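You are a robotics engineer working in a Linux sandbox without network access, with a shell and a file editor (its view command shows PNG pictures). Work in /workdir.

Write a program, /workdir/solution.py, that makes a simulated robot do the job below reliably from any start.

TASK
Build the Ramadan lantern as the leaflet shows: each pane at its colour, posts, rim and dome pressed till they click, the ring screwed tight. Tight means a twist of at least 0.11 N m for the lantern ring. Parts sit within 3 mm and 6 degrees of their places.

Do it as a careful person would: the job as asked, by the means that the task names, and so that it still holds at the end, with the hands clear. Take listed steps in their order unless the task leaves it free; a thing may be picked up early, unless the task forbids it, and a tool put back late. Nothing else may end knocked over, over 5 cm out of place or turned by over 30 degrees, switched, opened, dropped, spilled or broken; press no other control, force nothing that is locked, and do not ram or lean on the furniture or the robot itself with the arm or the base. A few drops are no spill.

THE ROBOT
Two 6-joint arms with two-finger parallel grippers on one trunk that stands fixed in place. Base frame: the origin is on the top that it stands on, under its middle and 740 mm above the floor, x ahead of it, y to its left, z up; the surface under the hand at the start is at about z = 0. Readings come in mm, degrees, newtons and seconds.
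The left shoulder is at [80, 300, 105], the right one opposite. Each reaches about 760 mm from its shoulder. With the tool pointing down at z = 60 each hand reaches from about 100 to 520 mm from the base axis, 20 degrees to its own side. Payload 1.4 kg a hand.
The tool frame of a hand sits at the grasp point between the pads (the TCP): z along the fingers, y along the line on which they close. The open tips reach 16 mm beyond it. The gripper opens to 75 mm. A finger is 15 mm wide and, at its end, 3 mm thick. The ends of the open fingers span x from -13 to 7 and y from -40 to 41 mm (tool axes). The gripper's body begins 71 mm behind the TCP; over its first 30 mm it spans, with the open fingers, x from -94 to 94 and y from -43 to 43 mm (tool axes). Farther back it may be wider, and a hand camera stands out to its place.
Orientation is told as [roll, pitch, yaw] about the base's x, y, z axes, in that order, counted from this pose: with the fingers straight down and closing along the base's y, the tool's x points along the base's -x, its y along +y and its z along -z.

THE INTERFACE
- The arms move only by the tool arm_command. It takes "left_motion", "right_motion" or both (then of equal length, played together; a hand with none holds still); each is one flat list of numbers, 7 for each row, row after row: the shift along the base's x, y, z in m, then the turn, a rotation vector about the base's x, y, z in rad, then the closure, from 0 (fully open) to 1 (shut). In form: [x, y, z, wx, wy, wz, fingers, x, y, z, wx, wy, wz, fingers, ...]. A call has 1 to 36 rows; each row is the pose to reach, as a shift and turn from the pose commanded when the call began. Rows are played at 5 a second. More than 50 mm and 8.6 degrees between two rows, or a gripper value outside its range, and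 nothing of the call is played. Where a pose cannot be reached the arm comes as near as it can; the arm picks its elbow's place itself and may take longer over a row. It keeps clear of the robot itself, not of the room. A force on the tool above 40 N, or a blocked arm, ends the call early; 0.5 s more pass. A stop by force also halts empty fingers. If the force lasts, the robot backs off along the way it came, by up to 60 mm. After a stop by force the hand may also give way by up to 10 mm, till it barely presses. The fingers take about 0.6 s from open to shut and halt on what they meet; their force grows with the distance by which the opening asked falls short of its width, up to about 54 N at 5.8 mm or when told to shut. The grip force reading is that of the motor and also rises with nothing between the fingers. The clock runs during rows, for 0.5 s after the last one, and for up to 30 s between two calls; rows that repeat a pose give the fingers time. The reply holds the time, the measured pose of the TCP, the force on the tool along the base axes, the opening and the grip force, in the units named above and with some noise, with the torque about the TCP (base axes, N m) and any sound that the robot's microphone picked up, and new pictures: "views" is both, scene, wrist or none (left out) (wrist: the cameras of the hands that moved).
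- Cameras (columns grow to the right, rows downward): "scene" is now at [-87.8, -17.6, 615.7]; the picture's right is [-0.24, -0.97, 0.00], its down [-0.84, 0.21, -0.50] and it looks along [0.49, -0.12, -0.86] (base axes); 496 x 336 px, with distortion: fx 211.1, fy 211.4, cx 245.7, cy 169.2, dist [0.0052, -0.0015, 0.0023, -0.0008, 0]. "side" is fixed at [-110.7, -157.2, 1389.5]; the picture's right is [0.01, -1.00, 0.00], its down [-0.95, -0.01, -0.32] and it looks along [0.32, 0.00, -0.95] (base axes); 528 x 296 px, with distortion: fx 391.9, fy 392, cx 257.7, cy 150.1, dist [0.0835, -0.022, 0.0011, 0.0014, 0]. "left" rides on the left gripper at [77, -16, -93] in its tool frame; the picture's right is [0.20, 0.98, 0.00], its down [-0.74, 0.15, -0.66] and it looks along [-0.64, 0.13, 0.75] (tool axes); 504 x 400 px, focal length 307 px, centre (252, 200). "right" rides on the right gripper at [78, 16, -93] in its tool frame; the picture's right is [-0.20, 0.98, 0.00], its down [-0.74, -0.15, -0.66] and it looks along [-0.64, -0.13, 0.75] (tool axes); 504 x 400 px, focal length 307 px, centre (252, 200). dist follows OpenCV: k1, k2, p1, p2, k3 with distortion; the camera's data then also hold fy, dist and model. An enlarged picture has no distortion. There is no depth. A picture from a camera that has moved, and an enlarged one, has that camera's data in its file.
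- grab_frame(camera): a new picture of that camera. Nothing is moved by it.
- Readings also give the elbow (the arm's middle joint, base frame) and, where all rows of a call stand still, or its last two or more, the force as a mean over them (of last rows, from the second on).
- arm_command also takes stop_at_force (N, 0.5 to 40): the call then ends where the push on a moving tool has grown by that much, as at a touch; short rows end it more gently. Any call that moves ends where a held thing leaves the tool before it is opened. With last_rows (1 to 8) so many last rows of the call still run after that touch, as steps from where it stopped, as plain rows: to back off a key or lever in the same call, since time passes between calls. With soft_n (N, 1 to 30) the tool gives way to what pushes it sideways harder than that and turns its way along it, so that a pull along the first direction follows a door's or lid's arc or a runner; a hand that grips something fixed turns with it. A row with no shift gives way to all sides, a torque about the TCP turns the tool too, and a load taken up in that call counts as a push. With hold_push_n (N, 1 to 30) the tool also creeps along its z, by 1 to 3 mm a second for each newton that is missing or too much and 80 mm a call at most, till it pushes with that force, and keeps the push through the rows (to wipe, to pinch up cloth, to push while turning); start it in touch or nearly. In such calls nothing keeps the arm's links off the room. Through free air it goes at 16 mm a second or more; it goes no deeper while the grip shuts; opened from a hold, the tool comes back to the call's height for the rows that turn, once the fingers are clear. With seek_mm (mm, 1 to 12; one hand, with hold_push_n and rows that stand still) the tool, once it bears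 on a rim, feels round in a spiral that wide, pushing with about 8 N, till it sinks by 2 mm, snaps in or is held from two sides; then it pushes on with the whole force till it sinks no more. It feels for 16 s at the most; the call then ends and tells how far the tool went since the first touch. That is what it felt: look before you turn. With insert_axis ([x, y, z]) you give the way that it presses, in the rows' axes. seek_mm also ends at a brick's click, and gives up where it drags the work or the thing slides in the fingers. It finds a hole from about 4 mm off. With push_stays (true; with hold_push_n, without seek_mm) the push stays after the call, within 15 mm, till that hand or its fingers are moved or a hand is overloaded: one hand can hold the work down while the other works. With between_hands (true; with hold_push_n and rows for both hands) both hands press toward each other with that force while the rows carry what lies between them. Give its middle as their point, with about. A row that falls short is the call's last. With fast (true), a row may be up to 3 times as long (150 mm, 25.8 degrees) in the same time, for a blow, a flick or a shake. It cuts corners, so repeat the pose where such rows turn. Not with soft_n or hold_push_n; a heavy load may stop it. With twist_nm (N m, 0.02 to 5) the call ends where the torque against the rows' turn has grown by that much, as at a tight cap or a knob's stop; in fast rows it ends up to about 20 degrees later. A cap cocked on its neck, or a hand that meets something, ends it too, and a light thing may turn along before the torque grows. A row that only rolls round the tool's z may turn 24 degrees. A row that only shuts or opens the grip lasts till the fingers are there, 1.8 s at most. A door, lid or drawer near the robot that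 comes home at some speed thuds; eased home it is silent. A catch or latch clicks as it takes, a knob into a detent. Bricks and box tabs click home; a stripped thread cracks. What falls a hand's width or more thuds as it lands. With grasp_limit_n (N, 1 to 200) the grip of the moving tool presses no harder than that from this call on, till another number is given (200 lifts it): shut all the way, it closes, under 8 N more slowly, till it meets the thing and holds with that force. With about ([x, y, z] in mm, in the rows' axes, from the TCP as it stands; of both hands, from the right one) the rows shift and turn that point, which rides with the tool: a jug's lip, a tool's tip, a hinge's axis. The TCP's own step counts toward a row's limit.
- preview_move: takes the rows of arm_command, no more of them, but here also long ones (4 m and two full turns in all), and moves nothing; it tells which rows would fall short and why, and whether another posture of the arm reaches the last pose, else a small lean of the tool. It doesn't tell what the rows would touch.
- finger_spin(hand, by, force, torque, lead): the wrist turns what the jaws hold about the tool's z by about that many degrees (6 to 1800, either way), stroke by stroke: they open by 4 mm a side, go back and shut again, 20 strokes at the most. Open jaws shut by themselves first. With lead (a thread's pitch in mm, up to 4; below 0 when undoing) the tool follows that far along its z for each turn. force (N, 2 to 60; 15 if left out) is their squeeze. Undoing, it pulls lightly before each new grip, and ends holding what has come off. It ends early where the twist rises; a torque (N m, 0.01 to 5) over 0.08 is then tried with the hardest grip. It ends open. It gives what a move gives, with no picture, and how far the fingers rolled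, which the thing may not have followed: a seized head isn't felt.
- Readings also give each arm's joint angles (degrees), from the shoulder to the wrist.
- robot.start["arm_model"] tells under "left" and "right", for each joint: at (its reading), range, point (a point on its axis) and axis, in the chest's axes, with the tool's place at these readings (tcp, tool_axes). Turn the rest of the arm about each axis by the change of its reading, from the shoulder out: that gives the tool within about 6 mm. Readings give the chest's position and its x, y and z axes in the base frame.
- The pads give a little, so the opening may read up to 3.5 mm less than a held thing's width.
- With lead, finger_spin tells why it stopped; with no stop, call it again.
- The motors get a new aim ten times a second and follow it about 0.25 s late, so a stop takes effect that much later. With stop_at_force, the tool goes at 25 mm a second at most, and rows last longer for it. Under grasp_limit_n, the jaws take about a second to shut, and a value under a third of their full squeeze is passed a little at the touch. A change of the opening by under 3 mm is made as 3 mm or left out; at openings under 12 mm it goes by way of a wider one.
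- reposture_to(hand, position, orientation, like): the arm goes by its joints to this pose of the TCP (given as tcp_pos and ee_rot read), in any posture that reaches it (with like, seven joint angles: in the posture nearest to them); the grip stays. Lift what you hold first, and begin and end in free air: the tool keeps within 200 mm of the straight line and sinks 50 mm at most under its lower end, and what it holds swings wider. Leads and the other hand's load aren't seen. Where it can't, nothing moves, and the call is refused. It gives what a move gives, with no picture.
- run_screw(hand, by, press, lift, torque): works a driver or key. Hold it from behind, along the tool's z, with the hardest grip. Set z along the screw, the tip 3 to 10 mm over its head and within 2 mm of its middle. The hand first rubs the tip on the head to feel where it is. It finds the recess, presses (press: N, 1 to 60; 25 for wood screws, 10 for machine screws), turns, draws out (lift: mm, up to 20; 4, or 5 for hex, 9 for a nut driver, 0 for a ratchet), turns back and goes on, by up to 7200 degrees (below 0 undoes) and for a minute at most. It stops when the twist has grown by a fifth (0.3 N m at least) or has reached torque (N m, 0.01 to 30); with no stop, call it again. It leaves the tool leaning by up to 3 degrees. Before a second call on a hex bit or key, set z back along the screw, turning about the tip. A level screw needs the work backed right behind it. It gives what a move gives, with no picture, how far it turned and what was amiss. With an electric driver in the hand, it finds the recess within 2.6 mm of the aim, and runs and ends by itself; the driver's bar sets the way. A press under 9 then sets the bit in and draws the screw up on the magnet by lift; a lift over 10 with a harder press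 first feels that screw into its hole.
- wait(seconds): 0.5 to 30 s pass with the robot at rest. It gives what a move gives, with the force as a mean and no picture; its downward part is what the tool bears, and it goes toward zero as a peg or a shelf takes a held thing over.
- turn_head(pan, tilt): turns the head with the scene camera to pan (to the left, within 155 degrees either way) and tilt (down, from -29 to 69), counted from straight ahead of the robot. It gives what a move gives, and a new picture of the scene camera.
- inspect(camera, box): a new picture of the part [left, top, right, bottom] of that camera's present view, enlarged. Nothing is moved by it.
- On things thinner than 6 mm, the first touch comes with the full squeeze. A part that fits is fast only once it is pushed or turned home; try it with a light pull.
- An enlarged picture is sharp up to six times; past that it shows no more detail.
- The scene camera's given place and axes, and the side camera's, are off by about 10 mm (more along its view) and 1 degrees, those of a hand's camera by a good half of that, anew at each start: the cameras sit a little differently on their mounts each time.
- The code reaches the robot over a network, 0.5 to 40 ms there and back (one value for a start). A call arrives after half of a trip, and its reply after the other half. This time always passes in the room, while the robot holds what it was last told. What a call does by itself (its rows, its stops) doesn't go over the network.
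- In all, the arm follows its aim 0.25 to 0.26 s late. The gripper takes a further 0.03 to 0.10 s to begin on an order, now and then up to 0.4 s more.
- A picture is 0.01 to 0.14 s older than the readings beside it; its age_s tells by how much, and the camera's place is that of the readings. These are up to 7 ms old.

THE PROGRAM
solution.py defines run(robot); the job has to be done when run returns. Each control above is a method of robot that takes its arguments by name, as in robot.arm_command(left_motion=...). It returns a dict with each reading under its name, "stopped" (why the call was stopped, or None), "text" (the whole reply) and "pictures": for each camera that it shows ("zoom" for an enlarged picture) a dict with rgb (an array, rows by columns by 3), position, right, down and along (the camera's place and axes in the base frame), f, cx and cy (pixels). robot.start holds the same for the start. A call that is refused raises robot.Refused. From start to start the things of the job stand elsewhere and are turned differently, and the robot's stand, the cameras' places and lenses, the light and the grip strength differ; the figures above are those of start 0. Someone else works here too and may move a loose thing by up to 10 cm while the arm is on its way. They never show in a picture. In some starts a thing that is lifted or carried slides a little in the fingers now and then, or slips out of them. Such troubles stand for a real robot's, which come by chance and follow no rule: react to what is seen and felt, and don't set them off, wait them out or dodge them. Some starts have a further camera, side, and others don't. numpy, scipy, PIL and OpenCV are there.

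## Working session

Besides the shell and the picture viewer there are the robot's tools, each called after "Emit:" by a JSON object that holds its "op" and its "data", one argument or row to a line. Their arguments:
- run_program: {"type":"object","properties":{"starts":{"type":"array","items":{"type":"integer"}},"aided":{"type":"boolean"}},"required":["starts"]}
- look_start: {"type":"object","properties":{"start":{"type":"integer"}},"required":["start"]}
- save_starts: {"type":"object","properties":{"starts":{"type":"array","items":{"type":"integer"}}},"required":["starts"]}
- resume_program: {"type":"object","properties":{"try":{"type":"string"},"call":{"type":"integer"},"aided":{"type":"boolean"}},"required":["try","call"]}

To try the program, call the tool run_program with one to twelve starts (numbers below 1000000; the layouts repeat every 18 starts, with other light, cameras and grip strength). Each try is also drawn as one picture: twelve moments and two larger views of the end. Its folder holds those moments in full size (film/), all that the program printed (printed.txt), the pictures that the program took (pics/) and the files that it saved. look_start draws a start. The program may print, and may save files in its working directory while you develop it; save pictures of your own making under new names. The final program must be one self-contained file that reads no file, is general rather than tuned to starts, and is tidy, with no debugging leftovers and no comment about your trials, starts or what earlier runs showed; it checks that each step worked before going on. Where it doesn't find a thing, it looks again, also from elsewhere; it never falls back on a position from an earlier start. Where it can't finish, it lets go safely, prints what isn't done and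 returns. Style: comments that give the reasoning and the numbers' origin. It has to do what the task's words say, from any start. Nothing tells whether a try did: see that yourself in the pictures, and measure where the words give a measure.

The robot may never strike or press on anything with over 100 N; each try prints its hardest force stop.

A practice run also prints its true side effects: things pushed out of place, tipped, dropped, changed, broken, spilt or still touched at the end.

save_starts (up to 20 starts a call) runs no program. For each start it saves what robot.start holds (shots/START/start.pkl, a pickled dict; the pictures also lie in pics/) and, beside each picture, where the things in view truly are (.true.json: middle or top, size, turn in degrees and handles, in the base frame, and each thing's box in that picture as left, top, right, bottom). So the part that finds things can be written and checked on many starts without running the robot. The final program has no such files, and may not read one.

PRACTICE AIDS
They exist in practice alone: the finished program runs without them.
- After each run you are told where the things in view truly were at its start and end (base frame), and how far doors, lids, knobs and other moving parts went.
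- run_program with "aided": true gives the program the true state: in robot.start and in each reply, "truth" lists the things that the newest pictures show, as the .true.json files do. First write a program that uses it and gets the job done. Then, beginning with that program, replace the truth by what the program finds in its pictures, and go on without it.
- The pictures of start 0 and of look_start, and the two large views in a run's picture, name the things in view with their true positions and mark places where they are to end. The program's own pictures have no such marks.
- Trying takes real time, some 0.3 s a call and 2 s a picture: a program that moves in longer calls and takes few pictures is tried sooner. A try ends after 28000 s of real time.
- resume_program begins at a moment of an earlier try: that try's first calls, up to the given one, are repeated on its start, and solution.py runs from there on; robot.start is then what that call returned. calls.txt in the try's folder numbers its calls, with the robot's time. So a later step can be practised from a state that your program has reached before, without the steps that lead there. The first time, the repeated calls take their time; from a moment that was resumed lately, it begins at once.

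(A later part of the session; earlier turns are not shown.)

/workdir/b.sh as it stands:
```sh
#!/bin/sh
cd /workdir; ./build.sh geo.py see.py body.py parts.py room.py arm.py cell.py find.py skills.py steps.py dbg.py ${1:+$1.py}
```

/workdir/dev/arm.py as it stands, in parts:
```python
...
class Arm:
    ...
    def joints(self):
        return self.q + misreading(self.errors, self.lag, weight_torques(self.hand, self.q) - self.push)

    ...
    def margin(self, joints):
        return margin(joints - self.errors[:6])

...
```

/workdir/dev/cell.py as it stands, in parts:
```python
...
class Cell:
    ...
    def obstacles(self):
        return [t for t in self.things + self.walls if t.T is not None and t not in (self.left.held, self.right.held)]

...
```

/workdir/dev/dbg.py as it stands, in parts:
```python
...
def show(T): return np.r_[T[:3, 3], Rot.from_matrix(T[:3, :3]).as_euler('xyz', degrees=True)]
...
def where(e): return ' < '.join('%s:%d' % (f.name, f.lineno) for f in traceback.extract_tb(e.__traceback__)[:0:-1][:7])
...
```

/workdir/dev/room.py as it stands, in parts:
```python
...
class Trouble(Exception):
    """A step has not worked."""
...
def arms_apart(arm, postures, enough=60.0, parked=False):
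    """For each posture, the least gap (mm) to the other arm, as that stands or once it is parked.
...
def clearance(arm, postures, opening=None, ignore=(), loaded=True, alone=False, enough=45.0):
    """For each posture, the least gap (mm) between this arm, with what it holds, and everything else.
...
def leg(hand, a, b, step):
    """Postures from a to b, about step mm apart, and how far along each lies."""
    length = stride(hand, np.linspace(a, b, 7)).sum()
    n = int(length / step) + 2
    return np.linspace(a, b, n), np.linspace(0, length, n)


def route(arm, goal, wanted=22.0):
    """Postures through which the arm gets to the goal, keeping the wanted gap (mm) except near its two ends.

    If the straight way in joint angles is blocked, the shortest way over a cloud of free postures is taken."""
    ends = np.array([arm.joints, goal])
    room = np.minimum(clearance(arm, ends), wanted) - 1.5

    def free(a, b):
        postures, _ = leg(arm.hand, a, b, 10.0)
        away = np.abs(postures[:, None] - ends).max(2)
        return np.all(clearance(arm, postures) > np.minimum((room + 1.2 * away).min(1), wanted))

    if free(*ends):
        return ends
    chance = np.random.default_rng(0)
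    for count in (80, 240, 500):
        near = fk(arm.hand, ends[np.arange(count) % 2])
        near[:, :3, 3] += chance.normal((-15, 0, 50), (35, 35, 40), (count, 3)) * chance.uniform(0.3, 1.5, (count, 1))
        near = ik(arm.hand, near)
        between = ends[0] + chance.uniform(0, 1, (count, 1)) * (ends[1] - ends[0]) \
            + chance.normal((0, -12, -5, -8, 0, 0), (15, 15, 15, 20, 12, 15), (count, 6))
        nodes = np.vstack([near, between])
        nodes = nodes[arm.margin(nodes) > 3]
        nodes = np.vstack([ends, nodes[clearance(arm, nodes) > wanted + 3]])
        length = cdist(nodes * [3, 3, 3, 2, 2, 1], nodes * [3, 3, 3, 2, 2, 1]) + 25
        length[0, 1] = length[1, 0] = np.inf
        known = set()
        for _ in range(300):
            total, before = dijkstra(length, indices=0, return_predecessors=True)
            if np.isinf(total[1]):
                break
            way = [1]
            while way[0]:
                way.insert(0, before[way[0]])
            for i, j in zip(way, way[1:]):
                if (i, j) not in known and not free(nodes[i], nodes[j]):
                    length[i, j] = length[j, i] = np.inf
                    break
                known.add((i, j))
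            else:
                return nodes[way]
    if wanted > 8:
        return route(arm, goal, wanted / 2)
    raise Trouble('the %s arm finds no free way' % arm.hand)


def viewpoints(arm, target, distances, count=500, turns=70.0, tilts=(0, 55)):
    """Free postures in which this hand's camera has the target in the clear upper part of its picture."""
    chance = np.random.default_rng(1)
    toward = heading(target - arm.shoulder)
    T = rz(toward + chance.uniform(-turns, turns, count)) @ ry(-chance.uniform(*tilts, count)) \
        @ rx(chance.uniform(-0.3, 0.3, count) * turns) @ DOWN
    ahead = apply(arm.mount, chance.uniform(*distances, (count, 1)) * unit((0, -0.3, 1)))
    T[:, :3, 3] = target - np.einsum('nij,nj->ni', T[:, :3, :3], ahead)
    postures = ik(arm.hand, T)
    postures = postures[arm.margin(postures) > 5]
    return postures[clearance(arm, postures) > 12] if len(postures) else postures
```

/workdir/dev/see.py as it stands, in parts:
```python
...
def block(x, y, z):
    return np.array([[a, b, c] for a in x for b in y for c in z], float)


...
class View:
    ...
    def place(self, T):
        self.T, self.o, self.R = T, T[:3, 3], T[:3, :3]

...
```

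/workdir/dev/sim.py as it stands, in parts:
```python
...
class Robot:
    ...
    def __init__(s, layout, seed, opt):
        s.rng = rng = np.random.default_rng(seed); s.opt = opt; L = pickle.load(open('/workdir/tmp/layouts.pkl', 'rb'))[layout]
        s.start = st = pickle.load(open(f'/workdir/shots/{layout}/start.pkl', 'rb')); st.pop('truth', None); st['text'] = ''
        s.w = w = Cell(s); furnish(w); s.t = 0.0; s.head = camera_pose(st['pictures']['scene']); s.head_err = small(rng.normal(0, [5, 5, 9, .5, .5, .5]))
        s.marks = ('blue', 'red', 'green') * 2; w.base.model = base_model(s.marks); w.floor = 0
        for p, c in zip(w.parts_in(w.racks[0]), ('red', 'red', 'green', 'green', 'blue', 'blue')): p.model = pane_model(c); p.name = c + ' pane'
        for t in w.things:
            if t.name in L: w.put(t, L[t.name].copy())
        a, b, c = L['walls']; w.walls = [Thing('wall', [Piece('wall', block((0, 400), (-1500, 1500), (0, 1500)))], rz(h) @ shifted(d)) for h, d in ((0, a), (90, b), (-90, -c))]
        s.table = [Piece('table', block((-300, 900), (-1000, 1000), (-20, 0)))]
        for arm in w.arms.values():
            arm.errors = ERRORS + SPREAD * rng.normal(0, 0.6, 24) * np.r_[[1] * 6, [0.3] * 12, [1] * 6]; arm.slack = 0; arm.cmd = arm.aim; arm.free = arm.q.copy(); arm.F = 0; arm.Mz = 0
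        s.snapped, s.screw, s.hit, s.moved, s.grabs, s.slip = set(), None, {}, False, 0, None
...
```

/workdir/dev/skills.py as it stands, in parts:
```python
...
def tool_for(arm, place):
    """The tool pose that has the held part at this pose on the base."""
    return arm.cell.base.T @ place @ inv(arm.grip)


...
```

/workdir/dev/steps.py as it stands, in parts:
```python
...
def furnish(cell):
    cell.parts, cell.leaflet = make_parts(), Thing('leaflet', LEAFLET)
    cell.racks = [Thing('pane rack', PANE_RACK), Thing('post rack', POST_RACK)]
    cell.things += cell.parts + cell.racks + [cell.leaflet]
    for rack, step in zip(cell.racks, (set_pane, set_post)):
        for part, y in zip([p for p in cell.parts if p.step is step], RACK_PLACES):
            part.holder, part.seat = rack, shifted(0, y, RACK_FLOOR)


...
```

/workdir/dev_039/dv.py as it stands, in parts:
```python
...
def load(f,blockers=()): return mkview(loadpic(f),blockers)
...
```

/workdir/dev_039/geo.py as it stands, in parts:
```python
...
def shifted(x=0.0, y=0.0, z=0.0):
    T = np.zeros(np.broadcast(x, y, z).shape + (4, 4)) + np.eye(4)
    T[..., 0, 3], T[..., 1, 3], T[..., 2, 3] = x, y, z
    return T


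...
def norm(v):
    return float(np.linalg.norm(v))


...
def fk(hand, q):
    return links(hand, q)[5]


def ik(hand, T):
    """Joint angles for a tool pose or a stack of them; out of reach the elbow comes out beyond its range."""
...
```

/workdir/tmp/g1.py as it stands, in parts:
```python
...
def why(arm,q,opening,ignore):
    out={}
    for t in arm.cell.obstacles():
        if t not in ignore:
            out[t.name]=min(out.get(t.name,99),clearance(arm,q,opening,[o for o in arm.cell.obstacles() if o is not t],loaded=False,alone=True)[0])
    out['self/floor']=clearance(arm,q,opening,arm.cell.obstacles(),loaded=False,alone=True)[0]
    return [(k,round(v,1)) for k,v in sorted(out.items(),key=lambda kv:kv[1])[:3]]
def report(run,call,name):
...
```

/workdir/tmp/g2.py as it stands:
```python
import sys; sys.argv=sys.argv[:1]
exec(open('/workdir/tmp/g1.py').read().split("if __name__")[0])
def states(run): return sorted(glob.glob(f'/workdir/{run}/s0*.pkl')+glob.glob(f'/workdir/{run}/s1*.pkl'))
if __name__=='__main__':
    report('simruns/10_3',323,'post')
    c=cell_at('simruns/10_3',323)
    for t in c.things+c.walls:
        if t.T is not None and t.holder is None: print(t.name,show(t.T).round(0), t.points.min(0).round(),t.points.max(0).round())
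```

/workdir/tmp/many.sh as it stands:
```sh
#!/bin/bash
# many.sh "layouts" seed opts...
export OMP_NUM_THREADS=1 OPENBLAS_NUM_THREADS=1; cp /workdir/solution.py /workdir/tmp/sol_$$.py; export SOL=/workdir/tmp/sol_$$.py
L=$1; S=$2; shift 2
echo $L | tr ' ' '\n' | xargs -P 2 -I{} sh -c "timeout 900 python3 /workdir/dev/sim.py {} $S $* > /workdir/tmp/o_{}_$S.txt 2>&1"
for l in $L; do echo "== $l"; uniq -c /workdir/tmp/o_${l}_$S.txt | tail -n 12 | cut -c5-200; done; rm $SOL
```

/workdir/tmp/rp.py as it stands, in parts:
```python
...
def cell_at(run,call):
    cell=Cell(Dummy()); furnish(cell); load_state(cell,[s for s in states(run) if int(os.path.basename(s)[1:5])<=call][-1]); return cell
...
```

```bash
cd /workdir; ls simruns/0_3 | grep "^s02"; cat > tmp/g3.py <<'E'
exec(open('/workdir/tmp/g2.py').read().split("if __name__=='__main__':\n    report('simruns")[0])
import time
c=cell_at('simruns/0_3',249); a=c.left
print(a.held.name,a.joints.round(),c.right.joints.round())
def whyl(arm,q):
    out={}
    for t in arm.cell.obstacles():
        out[t.name]=min(out.get(t.name,99),clearance(arm,q,None,[o for o in arm.cell.obstacles() if o is not t],alone=True)[0])
    out['self/floor']=clearance(arm,q,None,arm.cell.obstacles(),alone=True)[0]
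    out['other']=arms_apart(arm,q)[0]
    return [(k,round(float(v),1)) for k,v in sorted(out.items(),key=lambda kv:kv[1])[:3]]
for h in (0,10,20,30,50,70,100):
    q=ik('left',shifted(z=h)@a.T); print(h,a.margin(q).round(),whyl(a,q))
g=ik('left',tool_for(a,shifted(z=32)@a.held.seat)); print(g.round(),whyl(a,g))
for h in (10,20,30,50,70,100):
    q=ik('left',shifted(z=h)@fk('left',g)); print(h,a.margin(q).round(),whyl(a,q))
E
python3 tmp/g3.py
```

```text
s0209_red_pane.pkl
s0237_red_pane.pkl
s0250_red_pane.pkl
s0272_green_pane.pklTraceback (most recent call last):
  File "/workdir/tmp/g3.py", line 4, in <module>
    print(a.held.name,a.joints.round(),c.right.joints.round())
          ^^^^^^^^^^^
AttributeError: 'NoneType' object has no attribute 'name'
```

```bash
cd /workdir; sed -i 's/0_3.,249/0_3'"'"',250/' tmp/g3.py; python3 tmp/g3.py; grep "^24[6-9] \|^25[0-6] " simruns/0_3/joints.txt
```

```text
red pane [-5. 11. 89. 45. -1. -2.] [ 11. -36. 129.  74.  44.  80.]
0 49.0 [('wall', 6.0), ('pane rack', 39.7), ('mast', 45.0)]
10 46.0 [('wall', 6.0), ('mast', 45.0), ('base', 45.0)]
20 44.0 [('wall', 6.0), ('mast', 45.0), ('base', 45.0)]
30 42.0 [('wall', 6.0), ('mast', 45.0), ('base', 45.0)]
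50 37.0 [('wall', 6.0), ('mast', 45.0), ('base', 45.0)]
70 32.0 [('wall', 6.0), ('mast', 45.0), ('base', 45.0)]
100 23.0 [('wall', 6.0), ('mast', 45.0), ('base', 45.0)]
[-73. -13. 116.  43.   6.   9.] [('green pane', 13.0), ('wall', 14.5), ('base', 17.9)]
10 48.0 [('green pane', 13.0), ('wall', 14.9), ('base', 27.9)]
20 46.0 [('green pane', 13.0), ('wall', 15.7), ('candle', 36.0)]
30 44.0 [('green pane', 13.0), ('wall', 16.8), ('candle', 36.1)]
50 39.0 [('green pane', 13.0), ('wall', 20.2), ('candle', 43.2)]
70 35.0 [('green pane', 13.0), ('wall', 25.0), ('mast', 45.0)]
100 28.0 [('green pane', 32.7), ('wall', 35.1), ('mast', 45.0)]
247 -4.9 11.9 100.7 32.6 -1.3 -1.9 10.8 -36.0 129.3 74.0 44.1 79.6 22.0 75.0
248 -4.7 11.9 100.7 32.6 -1.3 -1.9 10.8 -36.0 129.3 74.0 44.1 79.6 3.2 75.0
249 -4.7 11.0 94.3 39.6 -1.3 -1.9 10.8 -36.0 129.3 74.0 44.1 79.6 3.2 75.0
250 -4.7 11.3 88.8 45.2 -1.3 -1.9 10.8 -36.0 129.3 74.0 44.1 79.6 3.2 75.0
256 -46.3 -13.6 94.9 59.1 -2.8 2.1 10.8 -36.0 129.3 74.0 44.1 79.6 3.2 75.0
```

```bash
cd /workdir; cat >> tmp/g3.py <<'E'
a.q=a.q+np.array([-4.7,11.0,94.3,39.6,-1.3,-1.9])-a.joints
print(whyl(a,a.joints))
for seat in a.held.place@a.held.alike:
    g=ik('left',tool_for(a,shifted(z=32)@seat)); print(g.round(),a.margin(g),whyl(a,g))
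g=ik('left',tool_for(a,shifted(z=32)@a.held.seat))
for w in (22,5.5):
  t=time.time()
  try: print(route(a,g,w).round())
  except Trouble as e: print(e)
  print(time.time()-t)
E
python3 tmp/g3.py | tail -14; grep -n "c24[89]\|c25[0-7]" simruns/0_3/log.txt | cut -c1-120 | head -5
```

```text
[-73. -13. 116.  43.   6.   9.] [('green pane', 13.0), ('wall', 14.5), ('base', 17.9)]
10 48.0 [('green pane', 13.0), ('wall', 14.9), ('base', 27.9)]
20 46.0 [('green pane', 13.0), ('wall', 15.7), ('candle', 36.0)]
30 44.0 [('green pane', 13.0), ('wall', 16.8), ('candle', 36.1)]
50 39.0 [('green pane', 13.0), ('wall', 20.2), ('candle', 43.2)]
70 35.0 [('green pane', 13.0), ('wall', 25.0), ('mast', 45.0)]
100 28.0 [('green pane', 32.7), ('wall', 35.1), ('mast', 45.0)]
[('wall', 5.6), ('pane rack', 16.0), ('mast', 37.8)]
[-73. -13. 116.  43.   6.   9.] 50.595726116536596 [('green pane', 13.0), ('wall', 14.5), ('base', 17.9)]
[ -69.   35.   58.  122.   -4. -174.] -55.22246027326378 [('other', -3.6), ('green pane', 13.0), ('base', 17.9)]
the left arm finds no free way
18.81066656112671
the left arm finds no free way
7.1611106395721436
248:c248 closed 3.20 0 
249:c249 lifted 3.20 
250:c249 TROUBLE red pane the left arm finds no free way route:810 < route:809 < route:809 < travel:966 < bring:1696 < s
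251:c249 ===== set_part red pane 1 317.80 
252:c251 see scene base [206.1 25.4 -0.3 0 0 57.9] [-0.07 -0.2 -0.28 0.01 0.04 -0.18] 0.94 352 
```

```bash
cd /workdir; python3 - <<'EOF'
import sys,re; sys.path.insert(0,'tmp')
s=open('dev/room.py').read()
a=s.index('def route('); b=s.index('def viewpoints(')
new='''def way_between(arm, ends, wanted, count):
    """Postures from one end to the other that keep the wanted gap (mm) except near these ends; or None.

    If the straight way in joint angles is blocked, the shortest way over a cloud of so many postures is taken."""
    room = np.minimum(clearance(arm, ends), wanted) - 1.5

    def free(a, b):
        postures, _ = leg(arm.hand, a, b, 10.0)
        away = np.abs(postures[:, None] - ends).max(2)
        return np.all(clearance(arm, postures) > np.minimum((room + 1.2 * away).min(1), wanted))

    if free(*ends):
        return ends
    chance = np.random.default_rng(0)
    near = fk(arm.hand, ends[np.arange(count) % 2])
    near[:, :3, 3] += chance.normal((-15, 0, 50), (35, 35, 40), (count, 3)) * chance.uniform(0.3, 1.5, (count, 1))
    between = ends[0] + chance.uniform(0, 1, (count, 1)) * (ends[1] - ends[0]) \\
        + chance.normal((0, -12, -5, -8, 0, 0), (15, 15, 15, 20, 12, 15), (count, 6))
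    nodes = np.vstack([ik(arm.hand, near), between])
    nodes = nodes[arm.margin(nodes) > 3]
    nodes = np.vstack([ends, nodes[clearance(arm, nodes) > wanted + 3]])
    length = cdist(nodes * [3, 3, 3, 2, 2, 1], nodes * [3, 3, 3, 2, 2, 1]) + 25
    length[0, 1] = length[1, 0] = np.inf
    known = set()
    for _ in range(300):
        total, before = dijkstra(length, indices=0, return_predecessors=True)
        if np.isinf(total[1]):
            break
        way = [1]
        while way[0]:
            way.insert(0, before[way[0]])
        for i, j in zip(way, way[1:]):
            if (i, j) not in known and not free(nodes[i], nodes[j]):
                length[i, j] = length[j, i] = np.inf
                break
            known.add((i, j))
        else:
            return nodes[way]


def way_out(arm, posture, wanted):
    """Postures, beginning with this one, that take the tool straight out of a tight place."""
    ways, lengths = block((-1, -0.3, 0, 1), (-1, -0.3, 0, 0.3, 1), (1,)), np.arange(0, 145, 12)
    shifts = (ways / np.linalg.norm(ways, axis=1, keepdims=True))[:, None] * lengths[:, None]
    postures = ik(arm.hand, shifted(*shifts.reshape(-1, 3).T) @ fk(arm.hand, posture))
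    room = np.where(arm.margin(postures) > 0, clearance(arm, postures, enough=wanted + 5), -np.inf).reshape(len(ways), -1)
    score = np.where(np.minimum.accumulate(room, 1) > room[0, 0] - 1.5, room - 0.03 * lengths, -np.inf)
    best, last = np.unravel_index(np.argmax(score), score.shape)
    return postures.reshape(len(ways), -1, 6)[best, np.union1d(np.arange(0, last, 4), [last])]


def route(arm, goal):
    """Postures through which the arm gets to the goal, with as much room as can be had."""
    for wanted in (22.0, 11.0, 5.5):
        way = way_between(arm, np.array([arm.joints, goal]), wanted, 80)
        if way is not None:
            return way
        first, last = way_out(arm, arm.joints, wanted), way_out(arm, goal, wanted)[::-1]
        for count in (120, 400):
            way = way_between(arm, np.array([first[-1], last[0]]), wanted, count)
            if way is not None:
                return np.vstack([first[:-1], way, last[1:]])
    raise Trouble('the %s arm finds no free way' % arm.hand)


'''
open('dev/room.py','w').write(s[:a]+new+s[b:])
import pickle
L=pickle.load(open('tmp/layouts.pkl','rb'))
for k,l in L.items():
    d=l['post rack'][1,3]-l['leaflet'][1,3]; print(k,round(d),l['walls'])
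    if d<348: l['leaflet'][1,3]=l['post rack'][1,3]-350
    w=list(l['walls']); w[2]=min(w[2],l['leaflet'][1,3]-260); l['walls']=tuple(w)
pickle.dump(L,open('tmp/layouts.pkl','wb'))
EOF
./b.sh; sed -i 's/^for w in (22,5.5):/for w in (1,):/; s/route(a,g,w)/route(a,g)/' tmp/g3.py; python3 tmp/g3.py | tail -12; cat dev/dv.py | head -12
```

```text
0 352 (np.float64(549.536083544725), np.float64(427.333815686931), np.float64(-695.9819240082626))
1 400 (np.float64(542.0606641566438), np.float64(430.40116126612355), np.float64(-695.3996580843154))
2 348 (np.float64(547.6695750312182), np.float64(433.4461187305819), np.float64(-693.7800886500398))
3 401 (np.float64(549.0471961527224), np.float64(627.3926592155943), np.float64(-499.85423843093275))
4 351 (np.float64(547.2539865453077), np.float64(427.515772848177), np.float64(-697.4834064854326))
7 348 (np.float64(545.5028546781164), np.float64(429.7277936891308), np.float64(-702.0356218231473))
8 349 (np.float64(548.5271523537109), np.float64(475.4848543327598), np.float64(-649.9111873766229))
9 325 (np.float64(545.54070038606), np.float64(423.1248614620498), np.float64(-677.6071737629421))
10 307 (np.float64(548.6502262735721), np.float64(464.88104907718247), np.float64(-619.6016792454583))
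13 354 (np.float64(496.7986291853657), np.float64(473.66782487777294), np.float64(-656.97486346821))
15 265 (np.float64(543.8041238631351), np.float64(424.59612148704093), np.float64(-587.6670732291766))
17 372 (np.float64(546.0832962830483), np.float64(429.05902293563173), np.float64(-697.7817558539654))
[-73. -13. 116.  43.   6.   9.] [('green pane', 13.0), ('wall', 14.5), ('base', 17.9)]
10 48.0 [('green pane', 13.0), ('wall', 14.9), ('base', 27.9)]
20 46.0 [('green pane', 13.0), ('wall', 15.7), ('candle', 36.0)]
30 44.0 [('green pane', 13.0), ('wall', 16.8), ('candle', 36.1)]
50 39.0 [('green pane', 13.0), ('wall', 20.2), ('candle', 43.2)]
70 35.0 [('green pane', 13.0), ('wall', 25.0), ('mast', 45.0)]
100 28.0 [('green pane', 32.7), ('wall', 35.1), ('mast', 45.0)]
[('wall', 5.6), ('pane rack', 16.0), ('mast', 37.8)]
[-73. -13. 116.  43.   6.   9.] 50.595726116536596 [('green pane', 13.0), ('wall', 14.5), ('base', 17.9)]
[ -69.   35.   58.  122.   -4. -174.] -55.22246027326378 [('other', -3.6), ('green pane', 13.0), ('base', 17.9)]
the left arm finds no free way
20.105477333068848
# offline helpers
import json, pickle, glob, sys, os, time
for _f in ('geo','see','body','parts','room','arm','cell','find','skills','steps'): exec(compile(open(f'/workdir/dev/{_f}.py').read(),_f,'exec'))
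np.set_printoptions(precision=2,suppress=True,linewidth=170)
camT=camera_pose
def mkview(p,blockers=(),T=None):
    v=View(p,camT(p) if T is None else T,blockers); v.raw=p['rgb']; return v
def loadpic(f):
    f=f[:-4] if f.endswith('.png') else f
    p=json.load(open(f+'.json')); p['rgb']=cv2.imread(f+'.png')[:,:,::-1]; return p
def load(f,blockers=()): return mkview(loadpic(f),blockers)
def draw(v,items,blockers=(),gain=1.3,sc=1):
```

```bash
cd /workdir; cat > tmp/g4.py <<'E'
exec(open('/workdir/tmp/g3.py').read().split("for h in (0,10")[0])
a.q=a.q+np.array([-4.7,11.0,94.3,39.6,-1.3,-1.9])-a.joints
g=ik('left',tool_for(a,shifted(z=32)@a.held.seat))
for w in (22,5.5):
    f,l=way_out(a,a.joints,w),way_out(a,g,w)
    print(w,[ (fk('left',q)[:3,3].round(),whyl(a,q)[0]) for q in f]); print([ (fk('left',q)[:3,3].round(),whyl(a,q)[0]) for q in l])
    for q in np.linspace(f[-1],l[-1],10): print(q.round(),fk('left',q)[:3,3].round(),whyl(a,q))
print([(w.name,show(w.T).round(),w.slack) for w in c.walls])
E
python3 tmp/g4.py
```

```text
red pane [-5. 11. 89. 45. -1. -2.] [ 11. -36. 129.  74.  44.  80.]
22 [(array([483., 263., 135.]), ('wall', 5.6)), (array([458., 255., 160.]), ('wall', 30.5))]
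[(array([161.,   5., 146.]), ('green pane', 13.0)), (array([140., -15., 167.]), ('wall', 30.1))]
[-6.  6. 95. 44. -0. -1.] [458. 255. 160.] [('wall', 30.5), ('pane rack', 41.0), ('mast', 45.0)]
[-14.   4.  96.  45.   1.   1.] [440. 204. 162.] [('green pane', 10.0), ('pane rack', 42.5), ('mast', 45.0)]
[-22.   2.  98.  45.   2.   3.] [416. 157. 163.] [('green pane', 36.8), ('blue pane', 39.8), ('pane rack', 43.8)]
[-30.   1.  99.  46.   3.   4.] [386. 114. 164.] [('blue pane', 38.6), ('mast', 45.0), ('base', 45.0)]
[-38.  -1. 100.  46.   4.   6.] [352.  77. 165.] [('mast', 45.0), ('base', 45.0), ('candle', 45.0)]
[-47.  -3. 102.  46.   5.   7.] [313.  46. 166.] [('base', 38.7), ('mast', 45.0), ('candle', 45.0)]
[-55.  -4. 103.  47.   6.   9.] [272.  21. 166.] [('red pane', 1.6), ('blue pane', 13.7), ('base', 38.4)]
[-63.  -6. 105.  47.   7.  11.] [229.   3. 167.] [('blue pane', -1.7), ('candle', 3.9), ('green pane', 18.2)]
[-71.  -8. 106.  48.   8.  12.] [185.  -9. 167.] [('green pane', -1.7), ('candle', 24.3), ('blue pane', 37.5)]
[-79. -10. 108.  48.   9.  14.] [140. -15. 167.] [('wall', 30.1), ('green pane', 32.2), ('base', 38.7)]
5.5 [(array([483., 263., 135.]), ('wall', 5.6)), (array([476., 256., 142.]), ('wall', 12.6))]
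[(array([161.,   5., 146.]), ('green pane', 13.0))]
[-6. 10. 94. 41. -1. -1.] [476. 256. 142.] [('wall', 12.6), ('pane rack', 23.0), ('mast', 44.8)]
[-13.   7.  97.  41.   0.   0.] [456. 206. 145.] [('green pane', 14.1), ('pane rack', 25.4), ('wall', 32.3)]
[-21.   5.  99.  41.   1.   1.] [429. 161. 147.] [('pane rack', 27.3), ('green pane', 27.6), ('blue pane', 43.6)]
[-28.   2. 101.  42.   2.   2.] [398. 121. 148.] [('blue pane', 26.7), ('pane rack', 32.6), ('mast', 45.0)]
[-36.  -1. 104.  42.   2.   4.] [363.  87. 149.] [('mast', 45.0), ('base', 45.0), ('candle', 45.0)]
[-43.  -3. 106.  42.   3.   5.] [325.  59. 149.] [('mast', 45.0), ('base', 45.0), ('candle', 45.0)]
[-51.  -6. 108.  43.   4.   6.] [285.  36. 149.] [('red pane', 20.3), ('base', 21.3), ('blue pane', 31.9)]
[-58.  -8. 111.  43.   5.   7.] [244.  20. 149.] [('blue pane', -0.8), ('red pane', 14.1), ('candle', 18.3)]
[-66. -11. 113.  43.   6.   8.] [202.  10. 147.] [('candle', -0.3), ('green pane', 10.3), ('base', 19.5)]
[-73. -13. 116.  43.   6.   9.] [161.   5. 146.] [('green pane', 13.0), ('wall', 14.5), ('base', 17.9)]
[('stand', array([ 431., -412.,    0.,    0.,    0.,    0.]), 2.0), ('wall', array([546.,   0.,   0.,   0.,   0.,   0.]), 2.0), ('wall', array([  0., 422.,   0.,   0.,   0.,  90.]), 2.0), ('wall', array([   0., -694.,    0.,    0.,    0.,  -90.]), 2.0)]
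```

```bash
cd /workdir; python3 - <<'EOF'
s=open('dev/room.py').read()
a=s.index('def way_between('); b=s.index('def viewpoints(')
new='''def route(arm, goal, wanted=22.0):
    """Postures through which the arm gets to the goal, keeping the wanted gap (mm) except near its two ends.

    If the straight way in joint angles is blocked, the shortest way over a cloud of free postures is taken."""
    ends, scale = np.array([arm.joints, goal]), np.array([3, 3, 3, 2, 2, 1])
    room = np.minimum(clearance(arm, ends), wanted) - 1.5

    def blocked(a, b):
        postures, _ = leg(arm.hand, a, b, 10.0)
        away = np.abs(postures[:, None] - ends).max(2)
        return postures[clearance(arm, postures) <= np.minimum((room + 1.2 * away).min(1), wanted)]

    if not len(blocked(*ends)):
        return ends
    chance = np.random.default_rng(0)
    for count in (100, 400):
        near = fk(arm.hand, ends[np.arange(count) % 2])
        near[:, :3, 3] += chance.normal((-15, 0, 60), (35, 35, 45), (count, 3)) * chance.uniform(0.3, 1.5, (count, 1))
        between = ends[0] + chance.uniform(0, 1, (count, 1)) * (ends[1] - ends[0]) \\
            + chance.normal((0, -12, -5, -8, 0, 0), (15, 15, 15, 20, 12, 15), (count, 6))
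        nodes = np.vstack([ik(arm.hand, near), between])
        nodes = nodes[arm.margin(nodes) > 3]
        nodes = np.vstack([ends, nodes[clearance(arm, nodes) > wanted + 3]])
        squares, known = cdist(nodes * scale, nodes * scale, 'sqeuclidean') + 1e-6, set()
        length = np.sqrt(squares) + 25
        for _ in range(count // 2):
            total, before = dijkstra(length, indices=0, return_predecessors=True)
            if np.isinf(total[1]):
                break
            way = [1]
            while way[0]:
                way.insert(0, before[way[0]])
            for i, j in zip(way, way[1:]):
                hits = [] if (i, j) in known else blocked(nodes[i], nodes[j])
                if len(hits):
                    # Other legs that pass close to the same posture are likely to be blocked too, so they count longer.
                    away = np.sum(((nodes - hits[len(hits) // 2]) * scale) ** 2, 1)
                    along = away[:, None] - away + squares
                    share = np.clip(along / (2 * squares), 0, 1)
                    length += 25 * np.exp((share * along - share ** 2 * squares - away[:, None]) / min(0.4 * away.min() + 1, 500))
                    length[i, j] = length[j, i] = np.inf
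                    break
                known.add((i, j))
            else:
                note('route', wanted, count, _, len(way))
                return nodes[way]
    if wanted > 8:
        return route(arm, goal, wanted / 2)
    raise Trouble('the %s arm finds no free way' % arm.hand)


'''
open('dev/room.py','w').write(s[:a]+new+s[b:])
EOF
cat > tmp/g4.py <<'E'
exec(open('/workdir/tmp/g3.py').read().split("for h in (0,10")[0])
def note(*a,**k): print(*a)
a.q=a.q+np.array([-4.7,11.0,94.3,39.6,-1.3,-1.9])-a.joints
g=ik('left',tool_for(a,shifted(z=32)@a.held.seat))
t=time.time()
try: w=route(a,g); print(w.round(),fk('left',w)[:,:3,3].round())
except Trouble as e: print(e)
print(time.time()-t)
E
python3 tmp/g4.py
```

```text
red pane [-5. 11. 89. 45. -1. -2.] [ 11. -36. 129.  74.  44.  80.]
route 22.0 400 64 5
[[ -5.  11.  94.  40.  -1.  -2.]
 [ -9.  -7.  88.  43.  10.  11.]
 [-52.  -3.  89.  25.  14.  -7.]
 [-83.  -5. 107.  45.  12.  18.]
 [-73. -13. 116.  43.   6.   9.]] [[483. 263. 135.]
 [454. 262. 291.]
 [373. -25. 323.]
 [123. -39. 151.]
 [161.   5. 146.]]
0.9923369884490967
```

```bash
cd /workdir; ./b.sh; tmp/many.sh "10 15" 3; grep -h "route" simruns/1[05]_3/log.txt | awk '{print $3,$4}' | sort | uniq -c
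```

```text
== 10
  1    SIM 155 HIT left red pane -2.6 ball 116 
  1    SIM 155 HIT left green pane -3.7 ball 115 
  1    SIM 453 HIT left post -2.0 ball 24 
  1 BUILT
  1 real 237 sim 1099 calls 868 arm 81 pics 30
  1 RESULT 10 3 in base: 17 snapped 8 twist 0.24
== 15
  1 red pane: no success with the pane rack in 2 tries
  2 pane rack: no hand can take the red pane
  1 red pane: no success with the pane rack in 2 tries
  2 pane rack: no hand can take the red pane
  1 red pane: no success with the pane rack in 2 tries
  1 SKIPPED red pane
  1    SIM 340 HIT left wall -2.2 ball 151 load
  1    SIM 708 HIT right rim -1.6 ball 19 
  1 ring: the left arm cannot follow a straight line there
  1 BUILT
  1 real 249 sim 1127 calls 866 arm 80 pics 29
  1 RESULT 15 3 in base: 16 snapped 8 twist 0.23
      1 11.00 100
      1 11.00 400
     91 22.00 100
      3 22.00 400
      2 5.50 100
      3 5.50 400
```

```bash
cd /workdir; cat dev/parts.py
```

```text
# ---------------------------------------------------------------- the lantern's parts
# All sizes (mm) were measured in enlarged pictures of the parts. Each part's origin is the middle of its
# underside, and the corners of the six-sided ones lie on its x axis.

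COLOURS = ('red', 'green', 'blue')
BASE_TOP, BASE_SIDE, WELL_FLOOR, WELL_SIDE = 30.4, 61.2, 16.3, 11.6     # the well is the candle's socket
SLOT_OUT, PIN_OUT, PIN_TOP = 48.9, 56.4, 38.0
PANE_HEIGHT, POST_HEIGHT, POST_PIN = 102.0, 90.0, 8.0
RIM_PLATE, COLLAR_TOP, COLLAR_OUT = 6.0, 16.0, 36.0
KNOB_TOP, STUD_TOP, CROWN_HEIGHT = 76.5, 98.0, 12.0
RING_LOOP = 32.4
RACK_PLACES = np.arange(100, -101, -40)
RACK_FLOOR = 5.0
RING_ENTRY = 9.5        # how far above its seat the ring meets the stud's tip


def base_model(marks=()):
    model = [Piece('gold', lathe([(77, 0), (77, 5.8), (72.7, 16.4)], 6)),
             Piece('gold', lathe([(70.7, 16.4), (70.7, BASE_TOP)], 6))]
    for k, colour in enumerate(marks):
        model += [Piece(colour, block((52.85, 61.5), (-18, 18), (30.7,)), Z).placed(rz(60 * k + 30)),
                  Piece(colour, block((61.5,), (-18, 18), (18.6, 30.7)), X).placed(rz(60 * k + 30))]
    return model


def pane_model(colour):
    """Seen at a grazing angle a pane mirrors the room, so each face is a patch that counts only where it shows well."""
    corners = block((-21, 21), (-2, 2), (0, PANE_HEIGHT))
    return [Piece(colour, corners, rough=True)] \
        + [Piece(colour, corners[corners @ n == (corners @ n).max()], n) for n in (X, -X, Y, -Y, Z)]


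def six_walls(outer, inner, bottom, top):
    return [Piece('gold', np.vstack([circle(r, z, 6, 60 * k)[:2] for r in (outer, inner) for z in (bottom, top)]))
            for k in range(6)]


def dome_model():
    profile = np.array([(49.2, 12), (52.4, 18), (48.2, 32.6), (33.5, 48.4), (13.5, 61)])
    model = [Piece('gold', lathe([(49.2, 0), profile[0]], 6)), Piece('gold', lathe(profile, 6)),
             Piece('gold', lathe([(11.9, 61), (11.9, KNOB_TOP)])),
             Piece('gold', lathe([(2.8, KNOB_TOP), (2.8, STUD_TOP - 1), (1.8, STUD_TOP)], 16))]
    for band, size in ((1, 4.1), (2, 3.0)):     # a dark dot sits in the middle of each face of two bands
        low, high = (np.array([r * math.sqrt(0.75), 0, z]) for r, z in profile[band:band + 2])
        axes = np.array([Y, unit(high - low), np.cross(Y, unit(high - low))])
        dot = Piece('gap', circle(size, 0.3, 12) @ axes + (low + high) / 2, axes[2])
        model += [dot.placed(rz(30 + 60 * k)) for k in range(6)]
    return model


def crown_model(on_table):
    """On the table its sides are lost in its own shadow, and only the top is good to measure by."""
    return [Piece('teal', lathe(profile), rough=on_table) for profile in ([(13.5, 0), (13.5, 1.5)], [(13, 1.5), (17, 4), (17, CROWN_HEIGHT)])] \
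        + [Piece('teal face', circle(17, CROWN_HEIGHT), Z), Piece('bore', circle(3.4, CROWN_HEIGHT, 16), Z)]


def ring_model():
    tube = apply(shifted(15.8) @ rx(90), circle(2.9, 0, 12))
    arc = Piece('gold', np.vstack([tube, apply(rz(15), tube)]))
    nut = [Piece('gold', lathe([(11.2, 0), (11.2, 11.4), (4, 17.4)], 24)),
           Piece('gold face', circle(11.1, 0), -Z), Piece('bore', circle(3.4, 0, 16), -Z)]
    return nut + [arc.placed(shifted(z=RING_LOOP) @ rx(90) @ rz(15 * k)) for k in range(24)]


POST = [Piece('brass', lathe([(5.5, 0), (5.5, POST_HEIGHT)], 24)),
        Piece('brass', lathe([(2.3, POST_HEIGHT), (2.3, 95.5), (0.8, POST_HEIGHT + POST_PIN)], 12))]
CANDLE = [Piece('wax', lathe([(11, 0), (11, 58)])), Piece('white', circle(11, 58), Z)]
RIM = six_walls(69.25, 40.25, 0, RIM_PLATE) + six_walls(42.8, 40.25, RIM_PLATE, COLLAR_TOP)
PANE_RACK = [Piece('wood', block((-32, 32), (-116.5, 116.5), (0, 22)))]
POST_RACK = [Piece('wood', block((-23.7, 23.7), (-118, 118), (0, 27.7)))]
LEAFLET = [Piece('paper', [(x + t, y, z) for y in (-212, 212) for x, z in ((0, 0), (80, 294)) for t in (0, 1)])]
```

```bash
cd /workdir; grep -n "TROUBLE\|=====\|pull .* [0-9.]* $\|slide\|grasp \|SIM\|route\|site" simruns/15_3/log.txt | grep -v "at grasp\|\-inf $" | cut -c1-170 | head -42; echo; sed -n '/slide pane rack/,/=====/p' simruns/10_3/log.txt | cut -c1-170 | head -50
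```

```text
1:c2 ===== survey_room base 0 3.80 
10:c17 route 5.50 100 1 3 
13:c23 route 11.00 100 5 3 
18:c32 route 22.00 100 1 3 
20:c35 route 22.00 100 1 3 
23:c39 route 22.00 100 1 3 
26:c41 ===== survey_table base 0 69.80 
48:c61 ===== set_base base 0 74.90 
55:c67 site [190 10 0 0 0 114.1] [312.8 -78 0 0 0 131.] 
56:c67 slide base left 25.82 [312.8 -78 0 0 0 131.] [190 10 0 0 0 114.1] 
70:c89 route 22.00 100 1 3 
73:c94 route 11.00 400 31 4 
74:c96 route 22.00 100 5 3 
76:c98 route 22.00 100 1 3 
79:c100 ===== set_part candle 0 142.10 
86:c106 grasp candle 18.57 left [-4.8 1.2 53.6 -164.7 49 -168.3] [-3.3 19.3 107.9 19.7 40.9 58.] 
88:c108 grasp candle 18.56 left [-4.8 1.2 53.6 -164.7 49 -168.3] [-3.3 19.2 108 19.6 40.9 58.] 
89:c108 route 22.00 100 2 3 
96:c117 route 22.00 100 14 4 
123:c134 ===== set_part blue pane 0 183.80 
129:c139 grasp blue pane 43.89 left [-0.1 0 98.2 180 15 180.] [-15.9 5 103.6 56.5 -1.6 -5.9] 
130:c139 route 22.00 100 7 4 
132:c141 grasp blue pane 43.89 left [-0.1 0 98.2 180 15 180.] [-15.9 5 103.6 56.4 -1.6 -5.9] 
133:c141 route 22.00 100 1 3 
139:c149 route 22.00 100 1 3 
141:c150 route 22.00 100 1 3 
167:c166 ===== set_part red pane 0 226.70 
174:c171 ===== pull pane rack 0 226.70 
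186:c171 TROUBLE pane rack no hand can take the red pane pull_rack:1967 < guarded:2437 
187:c171 ===== pull pane rack 1 226.70 
188:c171 route 22.00 100 1 3 
201:c173 TROUBLE pane rack no hand can take the red pane pull_rack:1967 < guarded:2437 
202:c173 TROUBLE red pane no success with the pane rack in 2 tries persist:1865 < persist:2443 < make_room:1983 < fetch:2035 < set_pane:2051 < set_part:2320 < guarded:243
203:c173 ===== set_part red pane 1 230.60 
212:c182 ===== pull pane rack 0 234.20 
224:c182 TROUBLE pane rack no hand can take the red pane pull_rack:1967 < guarded:2437 
225:c182 ===== pull pane rack 1 234.20 
238:c184 TROUBLE pane rack no hand can take the red pane pull_rack:1967 < guarded:2437 
239:c184 TROUBLE red pane no success with the pane rack in 2 tries persist:1865 < persist:2443 < make_room:1983 < fetch:2035 < set_pane:2051 < set_part:2320 < guarded:243
240:c184 ===== set_part red pane 2 236.30 
249:c193 ===== pull pane rack 0 239.70 
261:c193 TROUBLE pane rack no hand can take the red pane pull_rack:1967 < guarded:2437 

c108 slide pane rack left 18.70 [443.3 269.5 0 0 0 4.9] [407.4 266.4 0 0 0 4.9] 
c111 see left pane rack [443.8 269.7 -0.2 -0.1 -0 5.] [0.53 0.11 -0.17 -0.05 -0.02 0.05] 0.99 417 
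c113 see left pane rack [443.9 269.6 0.1 -0.1 -0 5.1] [0.07 -0.05 0.31 -0.02 0.01 0.12] 0.98 278 
c115 see left pane rack [443.7 269.7 0.1 -0.1 0 5.] [-0.2 0.06 -0.06 0.01 0.04 -0.07] 1.00 373 
c116 at grasp [-0.12 -0.03 0 0.09 -0.02 0.01] 
c117 closed 3.20 0 
c117 drag [443.7 269.7 0.1 -0.1 0 5.] 36.40 1.50 0.00 3.20 [0 0 0.] 
c118 drag [400.7 265.8 -9 0.3 2.7 4.6] 6.78 1.00 0.04 3.20 [0 0 0.] 
c120 SIM HIT left red pane -2.6 ball 116  
c120 SIM HIT left green pane -3.7 ball 115  
c122 see left pane rack [395.2 267.1 0 -0 -0 4.5] [-1.44 0.15 0.03 -0.02 -0.04 0.01] 0.99 342 
c122 grasp candle 33.71 left [2 -3.4 54.3 155 0 180.] [-19.7 23.3 97.8 34.1 3.8 -81.6] 
c122 route 22.00 100 11 3 
c124 see left candle [514.8 197.9 0.4 -0.1 -0.1 19.5] [0.5 -0.17 0.15 -0.03 -0.06 -0.] 0.83 98 
c124 grasp candle 33.24 left [2 -3.4 54.3 155 0 180.] [-19.7 23.4 97.7 34.1 3.8 -81.7] 
c124 route 22.00 100 7 4 
c126 see left candle [514.8 198.2 0.1 0 0 -100.5] [-0.32 -0.05 -0.31 -0.12 0.04 -0.] 0.99 143 
c128 see left candle [514.8 198.2 0 -0 -0 -100.5] [-0.02 -0.02 -0.08 -0.03 -0.01 0.] 0.99 204 
c129 at grasp [-1.39 0.26 0.05 -0.1 -0.15 0.13] 
c130 closed 21.00 0 
c132 lean [(1.0, 84), (1.0, 84), (1.0, 85), (0.07, 8)] [533.8 194.6 12.6 24 -0 -100.3] 
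c133 lifted 21.00 
c133 route 22.00 100 8 3 
c134 watch 7 34 [0.72 0.54 -0.43] 1.17 1.00 
c134 route 22.00 100 20 3 
c136 lantern [0.02 0.05 -0.1] [0.01 -0.01 0.02] 1.00 270 
c137   far scene [0.01 -0.12 -0.09] 0.98 277 
c138   far right [-0.06 -0.08 0.17] 0.93 310 
c138 held 0 [-0.19 0.01 0.26] [-0.08 0.07 -0.03] 0.99 148 rel [-0.7 0.6 51.2 -0.1 0.2 -120.] 
c138    
c138    
c138    
c140 lantern [-0.03 0.1 -0.] [0.03 -0.02 -0.01] 1.00 318 
c141   far scene [0.04 -0.22 -0.08] 1.00 288 
c142   far right [-0.04 -0.18 0.17] 0.93 355 
c142 held 0 [-0 -0 0.] [-0.01 0.01 -0.01] 1.00 157 rel [-0.2 0.3 33.4 0 0 -120.] 
c142    
c142    
c142    
c142 hover 0.41 [-0.2 -0.35 -0.03 0.01 0.01 -0.02] 
c143 peck [0 0.] 4.52 [-0.2 -0.4 -4.5 0 0 -0.] [0 0 0.] 
c144 lowered [-0.21 0.8 -0.29 0.01 -0.23 0.2] [0 0 2.1] 
c147 lantern [0.06 -0.19 -0.08] [-0.03 -0.04 0.03] 1.00 344 
c148   far scene [-0.02 -0.05 -0.03] 1.00 291 
c149   far right [-0.12 0 0.26] 0.93 395 
c149 held 0 [0.14 0.17 -0.1] [0.07 -0.03 0.39] 1.00 165 rel [0 -0 16.3 0 -0 -119.6] 
c149    
c149    
c149    
c149 LEFT candle [0.02 0.03 -0.02 0.02 -0.02 0.36] 1.00 165 grep: warning: stray \ before -
```

```bash
cd /workdir; grep -h -A9 "slide .* rack" runs/039_start*/log.txt | cut -c1-150 | head -40; cat > tmp/g5.py <<'E'
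exec(open('/workdir/tmp/g2.py').read().split("if __name__=='__main__':\n    report('simruns")[0])
report('simruns/15_3',166,'red pane')
c=cell_at('simruns/15_3',166)
for t in c.things+c.walls:
    if t.T is not None and (t.holder is None or 'pane' in t.name): print(t.name,show(t.T).round(0))
E
python3 tmp/g5.py; grep "pane rack\| wall " runs/039_start51/log.txt | head -12 | cut -c1-120
```

```text
c725 slide post rack right 18.47 [461.5 -65.5 1.5 0.1 -0.4 -0.6] [485.3 -39.2 0 0 0 -0.6] 
c727 see right post rack [461.4 -68.9 -0.3 -0.1 -0.4 -0.8] [-0.1 -3.4 -1.9 -0.3 0 -0.2] 0.96 410 #321@727
c729 see right post rack [460.4 -65.9 0.7 -0.2 -0.3 -1.1] [-1 3 1 -0.1 0.1 -0.2] 0.98 333 #322@729
c731 see right post rack [458.5 -67.9 -2.4 -0.3 0 -1.4] [-1.9 -2 -3.1 -0.1 0.3 -0.3] 0.96 412 #323@731
c733 at grasp [1.5 -1.4 -2.2 0.1 0.2 -0.3] 
c734 closed 9.90 53.90 
c734 drag [458.5 -67.9 -2.4 -0.3 0 -1.4] 39.24 1.50 0.00 9.90 [-0.6 -0.7 0.6] 
c735 drag [477.9 -44.1 2.1 0.2 -0.1 -0.5] 8.77 2.31 -0.05 9.90 [-0.3 -2 -1.5] 
c736 drag [487.3 -37.7 5.6 0.8 -0.8 -0.7] 2.56 7.25 -0.64 9.90 [-2 -2.6 0.3] 
c740 see right post rack [485.5 -39.4 0.7 -0.2 -0.7 -5.2] [-1.7 -1.3 0.7 -0.3 -0.7 -4.8] 0.97 305 #324@740
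--
c115 slide pane rack left 18.67 [440.9 273 0 0 0 6.5] [405.1 269 0 0 0 6.5] 
c118 see left pane rack [431 280.7 -6.2 1.6 1.3 6.7] [-8.9 8.7 -6.2 1.6 1.4 0.2] 0.73 363 #49@118
c120 see left pane rack [429.3 282.8 -7.7 2.2 1.8 6.4] [-1.4 2.3 -1.6 0.6 0.4 -0.4] 0.59 235 #50@120
c122 see left pane rack [429.7 281.1 -5.8 1.7 1.7 6.8] [0.2 -1.7 2 -0.5 -0.1 0.4] 0.55 264 #51@122
c123 at grasp [-0.06 -0.6 -0.29 0.22 0.08 0.21] 
c124 closed 3.10 49.70 
c124 drag [429.7 281.1 -5.8 1.7 1.7 6.8] 27.43 1.50 0.00 3.10 [-1.1 0.1 1.5] 
c125 drag [403.3 267.3 -0.5 0.1 0.7 6.2] 2.45 5.83 -0.14 3.10 [1.8 1 1.3] 
c129 see left pane rack [406.9 271.3 -9.4 0.7 0.7 7.5] [3.1 0.4 -9.4 0.7 0.7 0.5] 0.54 200 #52@129
c129 grasp candle 29.57 left [2 2.7 51.5 -160 0 -180.] [-5.2 23.7 95.8 40.8 -1.2 84.2] 
--
c704 slide post rack left 18.46 [448.1 -7.9 -1.4 0 0 -3.1] [427.7 19.2 0 0 0 -3.3] 
c707 see left post rack [449.6 -2 -1.6 0.3 -0.2 -3.3] [1.2 6.1 -0.2 0.2 -0.2 -0.2] 0.93 381 #323@707
c709 see left post rack [450.6 0.7 -2.4 0.9 0 -2.6] [0.9 2.7 -0.8 0.6 0.2 0.7] 0.97 322 #324@709
c711 see left post rack [450.6 -1.6 -2.7 0.9 -0.3 -2.2] [0 -2.3 -0.3 -0 -0.3 0.4] 0.86 341 #325@711
c713 at grasp [-1.36 -1.36 -1.66 0.43 -0 -0.1] 
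c714 closed 9.90 59.60 
c714 drag [450.6 -1.6 -2.7 0.9 -0.3 -2.2] 30.89 1.50 0.00 9.90 [1.6 -0.7 0.9] 
c715 drag [427.8 23.3 -2.4 0.7 0.6 -2.9] 4.15 3.88 -0.32 9.90 [0.7 -3 -0.6] 
c719 see left post rack [428.1 22.5 -3 0.7 0.2 1.6] [1.7 2.3 -3 0.7 0.3 5.1] 0.93 365 #326@719
c719 grasp post 31.12 right [-5.4 0 107.7 180 30 180.] [34.1 18.6 88.4 46.9 -14.9 -29.1] 
--
c132 slide pane rack left 18.66 [448.3 244.6 0 0 0 2.7] [412.4 243 0 0 0 2.7] 
c135 see left pane rack [444 246.3 -2.3 1 0.6 2.1] [-4.2 1.8 -2.3 1 0.6 -0.6] 0.62 295 #52@135
c137 see left pane rack [442.7 247.3 -3.6 1.7 1.2 2.4] [-1.29 1 -1.29 0.71 0.63 0.29] 0.53 225 #53@137
c139 see left pane rack [444.3 246.1 -4.6 1.5 1.3 3.2] [1.6 -1.22 -0.97 -0.31 0.1 0.86] 0.55 280 #54@139
c140 at grasp [-0.18 0.46 0.7 -0.12 0.02 -0.24] 
c141 closed 3.10 50.10 
c141 drag [444.3 246.1 -4.6 1.5 1.3 3.2] 32.11 1.50 0.00 3.10 [-0.5 1.3 1.6] 
== simruns/15_3 red pane [437.04 399.53   4.87   0.     0.02 157.99] base [194.49  12.96  -0.2   -0.14  -0.15 115.66] place [234.85 -14.68  16.05] [('stand', array([ 426., -360.])), ('wall', array([542.,   0.])), ('wall', array([  0., 418.])), ('wall', array([ -11., -610.]))]
left take [-inf -inf -inf -inf -inf -inf -inf] goal [24. 24. 24. 24. 24. 24. 24.]
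    best room -43.3 [ 15.  23.  81.  64.  -9. -36.] [('wall', np.float64(-43.3)), ('red pane', np.float64(19.0)), ('mast', np.float64(45.0))]
right take [-inf -inf -inf -inf -inf -inf -inf] goal [26. 26. 26. 26. 26. 26. 22.]
    margin -7.126769723179926
mast [-10.   0.   0.   0.   0.   0.]
base [194.  13.  -0.  -0.  -0. 116.]
blue pane [191. -36.  16.   0.  -0.  -4.]
blue pane [377. 251.   5.   0.   0. 158.]
green pane [392. 288.   5.   0.   0. 158.]
green pane [407. 325.   5.   0.   0. 158.]
red pane [422. 362.   5.   0.   0. 158.]
red pane [437. 400.   5.   0.   0. 158.]
rim [335. 100.   0.   0.   0.  31.]
dome [ 244. -278.    0.    0.    0.    4.]
crown [ 195. -419.    0.    0.    0.  -57.]
ring [ 374. -448.   13. -102.    0.   47.]
pane rack [400. 307.  -0.   0.   0. 158.]
post rack [453. -10.   0.   0.   0. 180.]
leaflet [ 426. -360.    0.    0.    0.    0.]
stand [ 426. -360.    0.    0.    0.    0.]
wall [542.   0.   0.   0.   0.   0.]
wall [  0. 418.   0.   0.   0.  90.]
wall [ -11. -610.    0.    0.    0.  -91.]
c15 wall [1 0 0.] 572.00 52.26797 
c15 wall [0 1 0.] 496.00 63.44006 
c15 wall [-0 -1 -0.] 682.00 21.063179 
c52 wall [1 0 0.] 552.00 41.0307 
c52 wall [0 1 0.] 482.00 64.56477 
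c52 wall [-0 -1 -0.] 652.00 12.785211 
c53 see scene pane rack [398.5 311.8 -1.4 -0.5 0.1 158.9] [1.35 0.78 -1.42 -0.49 0.1 0.43] 0.93 276 #15@53
c53 candidate pane rack 0.63 0.93 276 
c182 see left pane rack [393.1 313.7 -0 -1.7 -0.2 159.7] [4.9 -1.1 -0 -1.7 -0.2 0.8] 0.80 321 #87@182
```

```bash
cd /workdir; python3 - <<'EOF'
import pickle
L=pickle.load(open('tmp/layouts.pkl','rb')); L[15]['walls']=(550,482,-652); pickle.dump(L,open('tmp/layouts.pkl','wb'))
EOF
./b.sh; rm -rf dev_040; cp -r dev dev_040; python3 -c "import ast;ast.parse(open('solution.py').read())"
```

```text
(no output)
```

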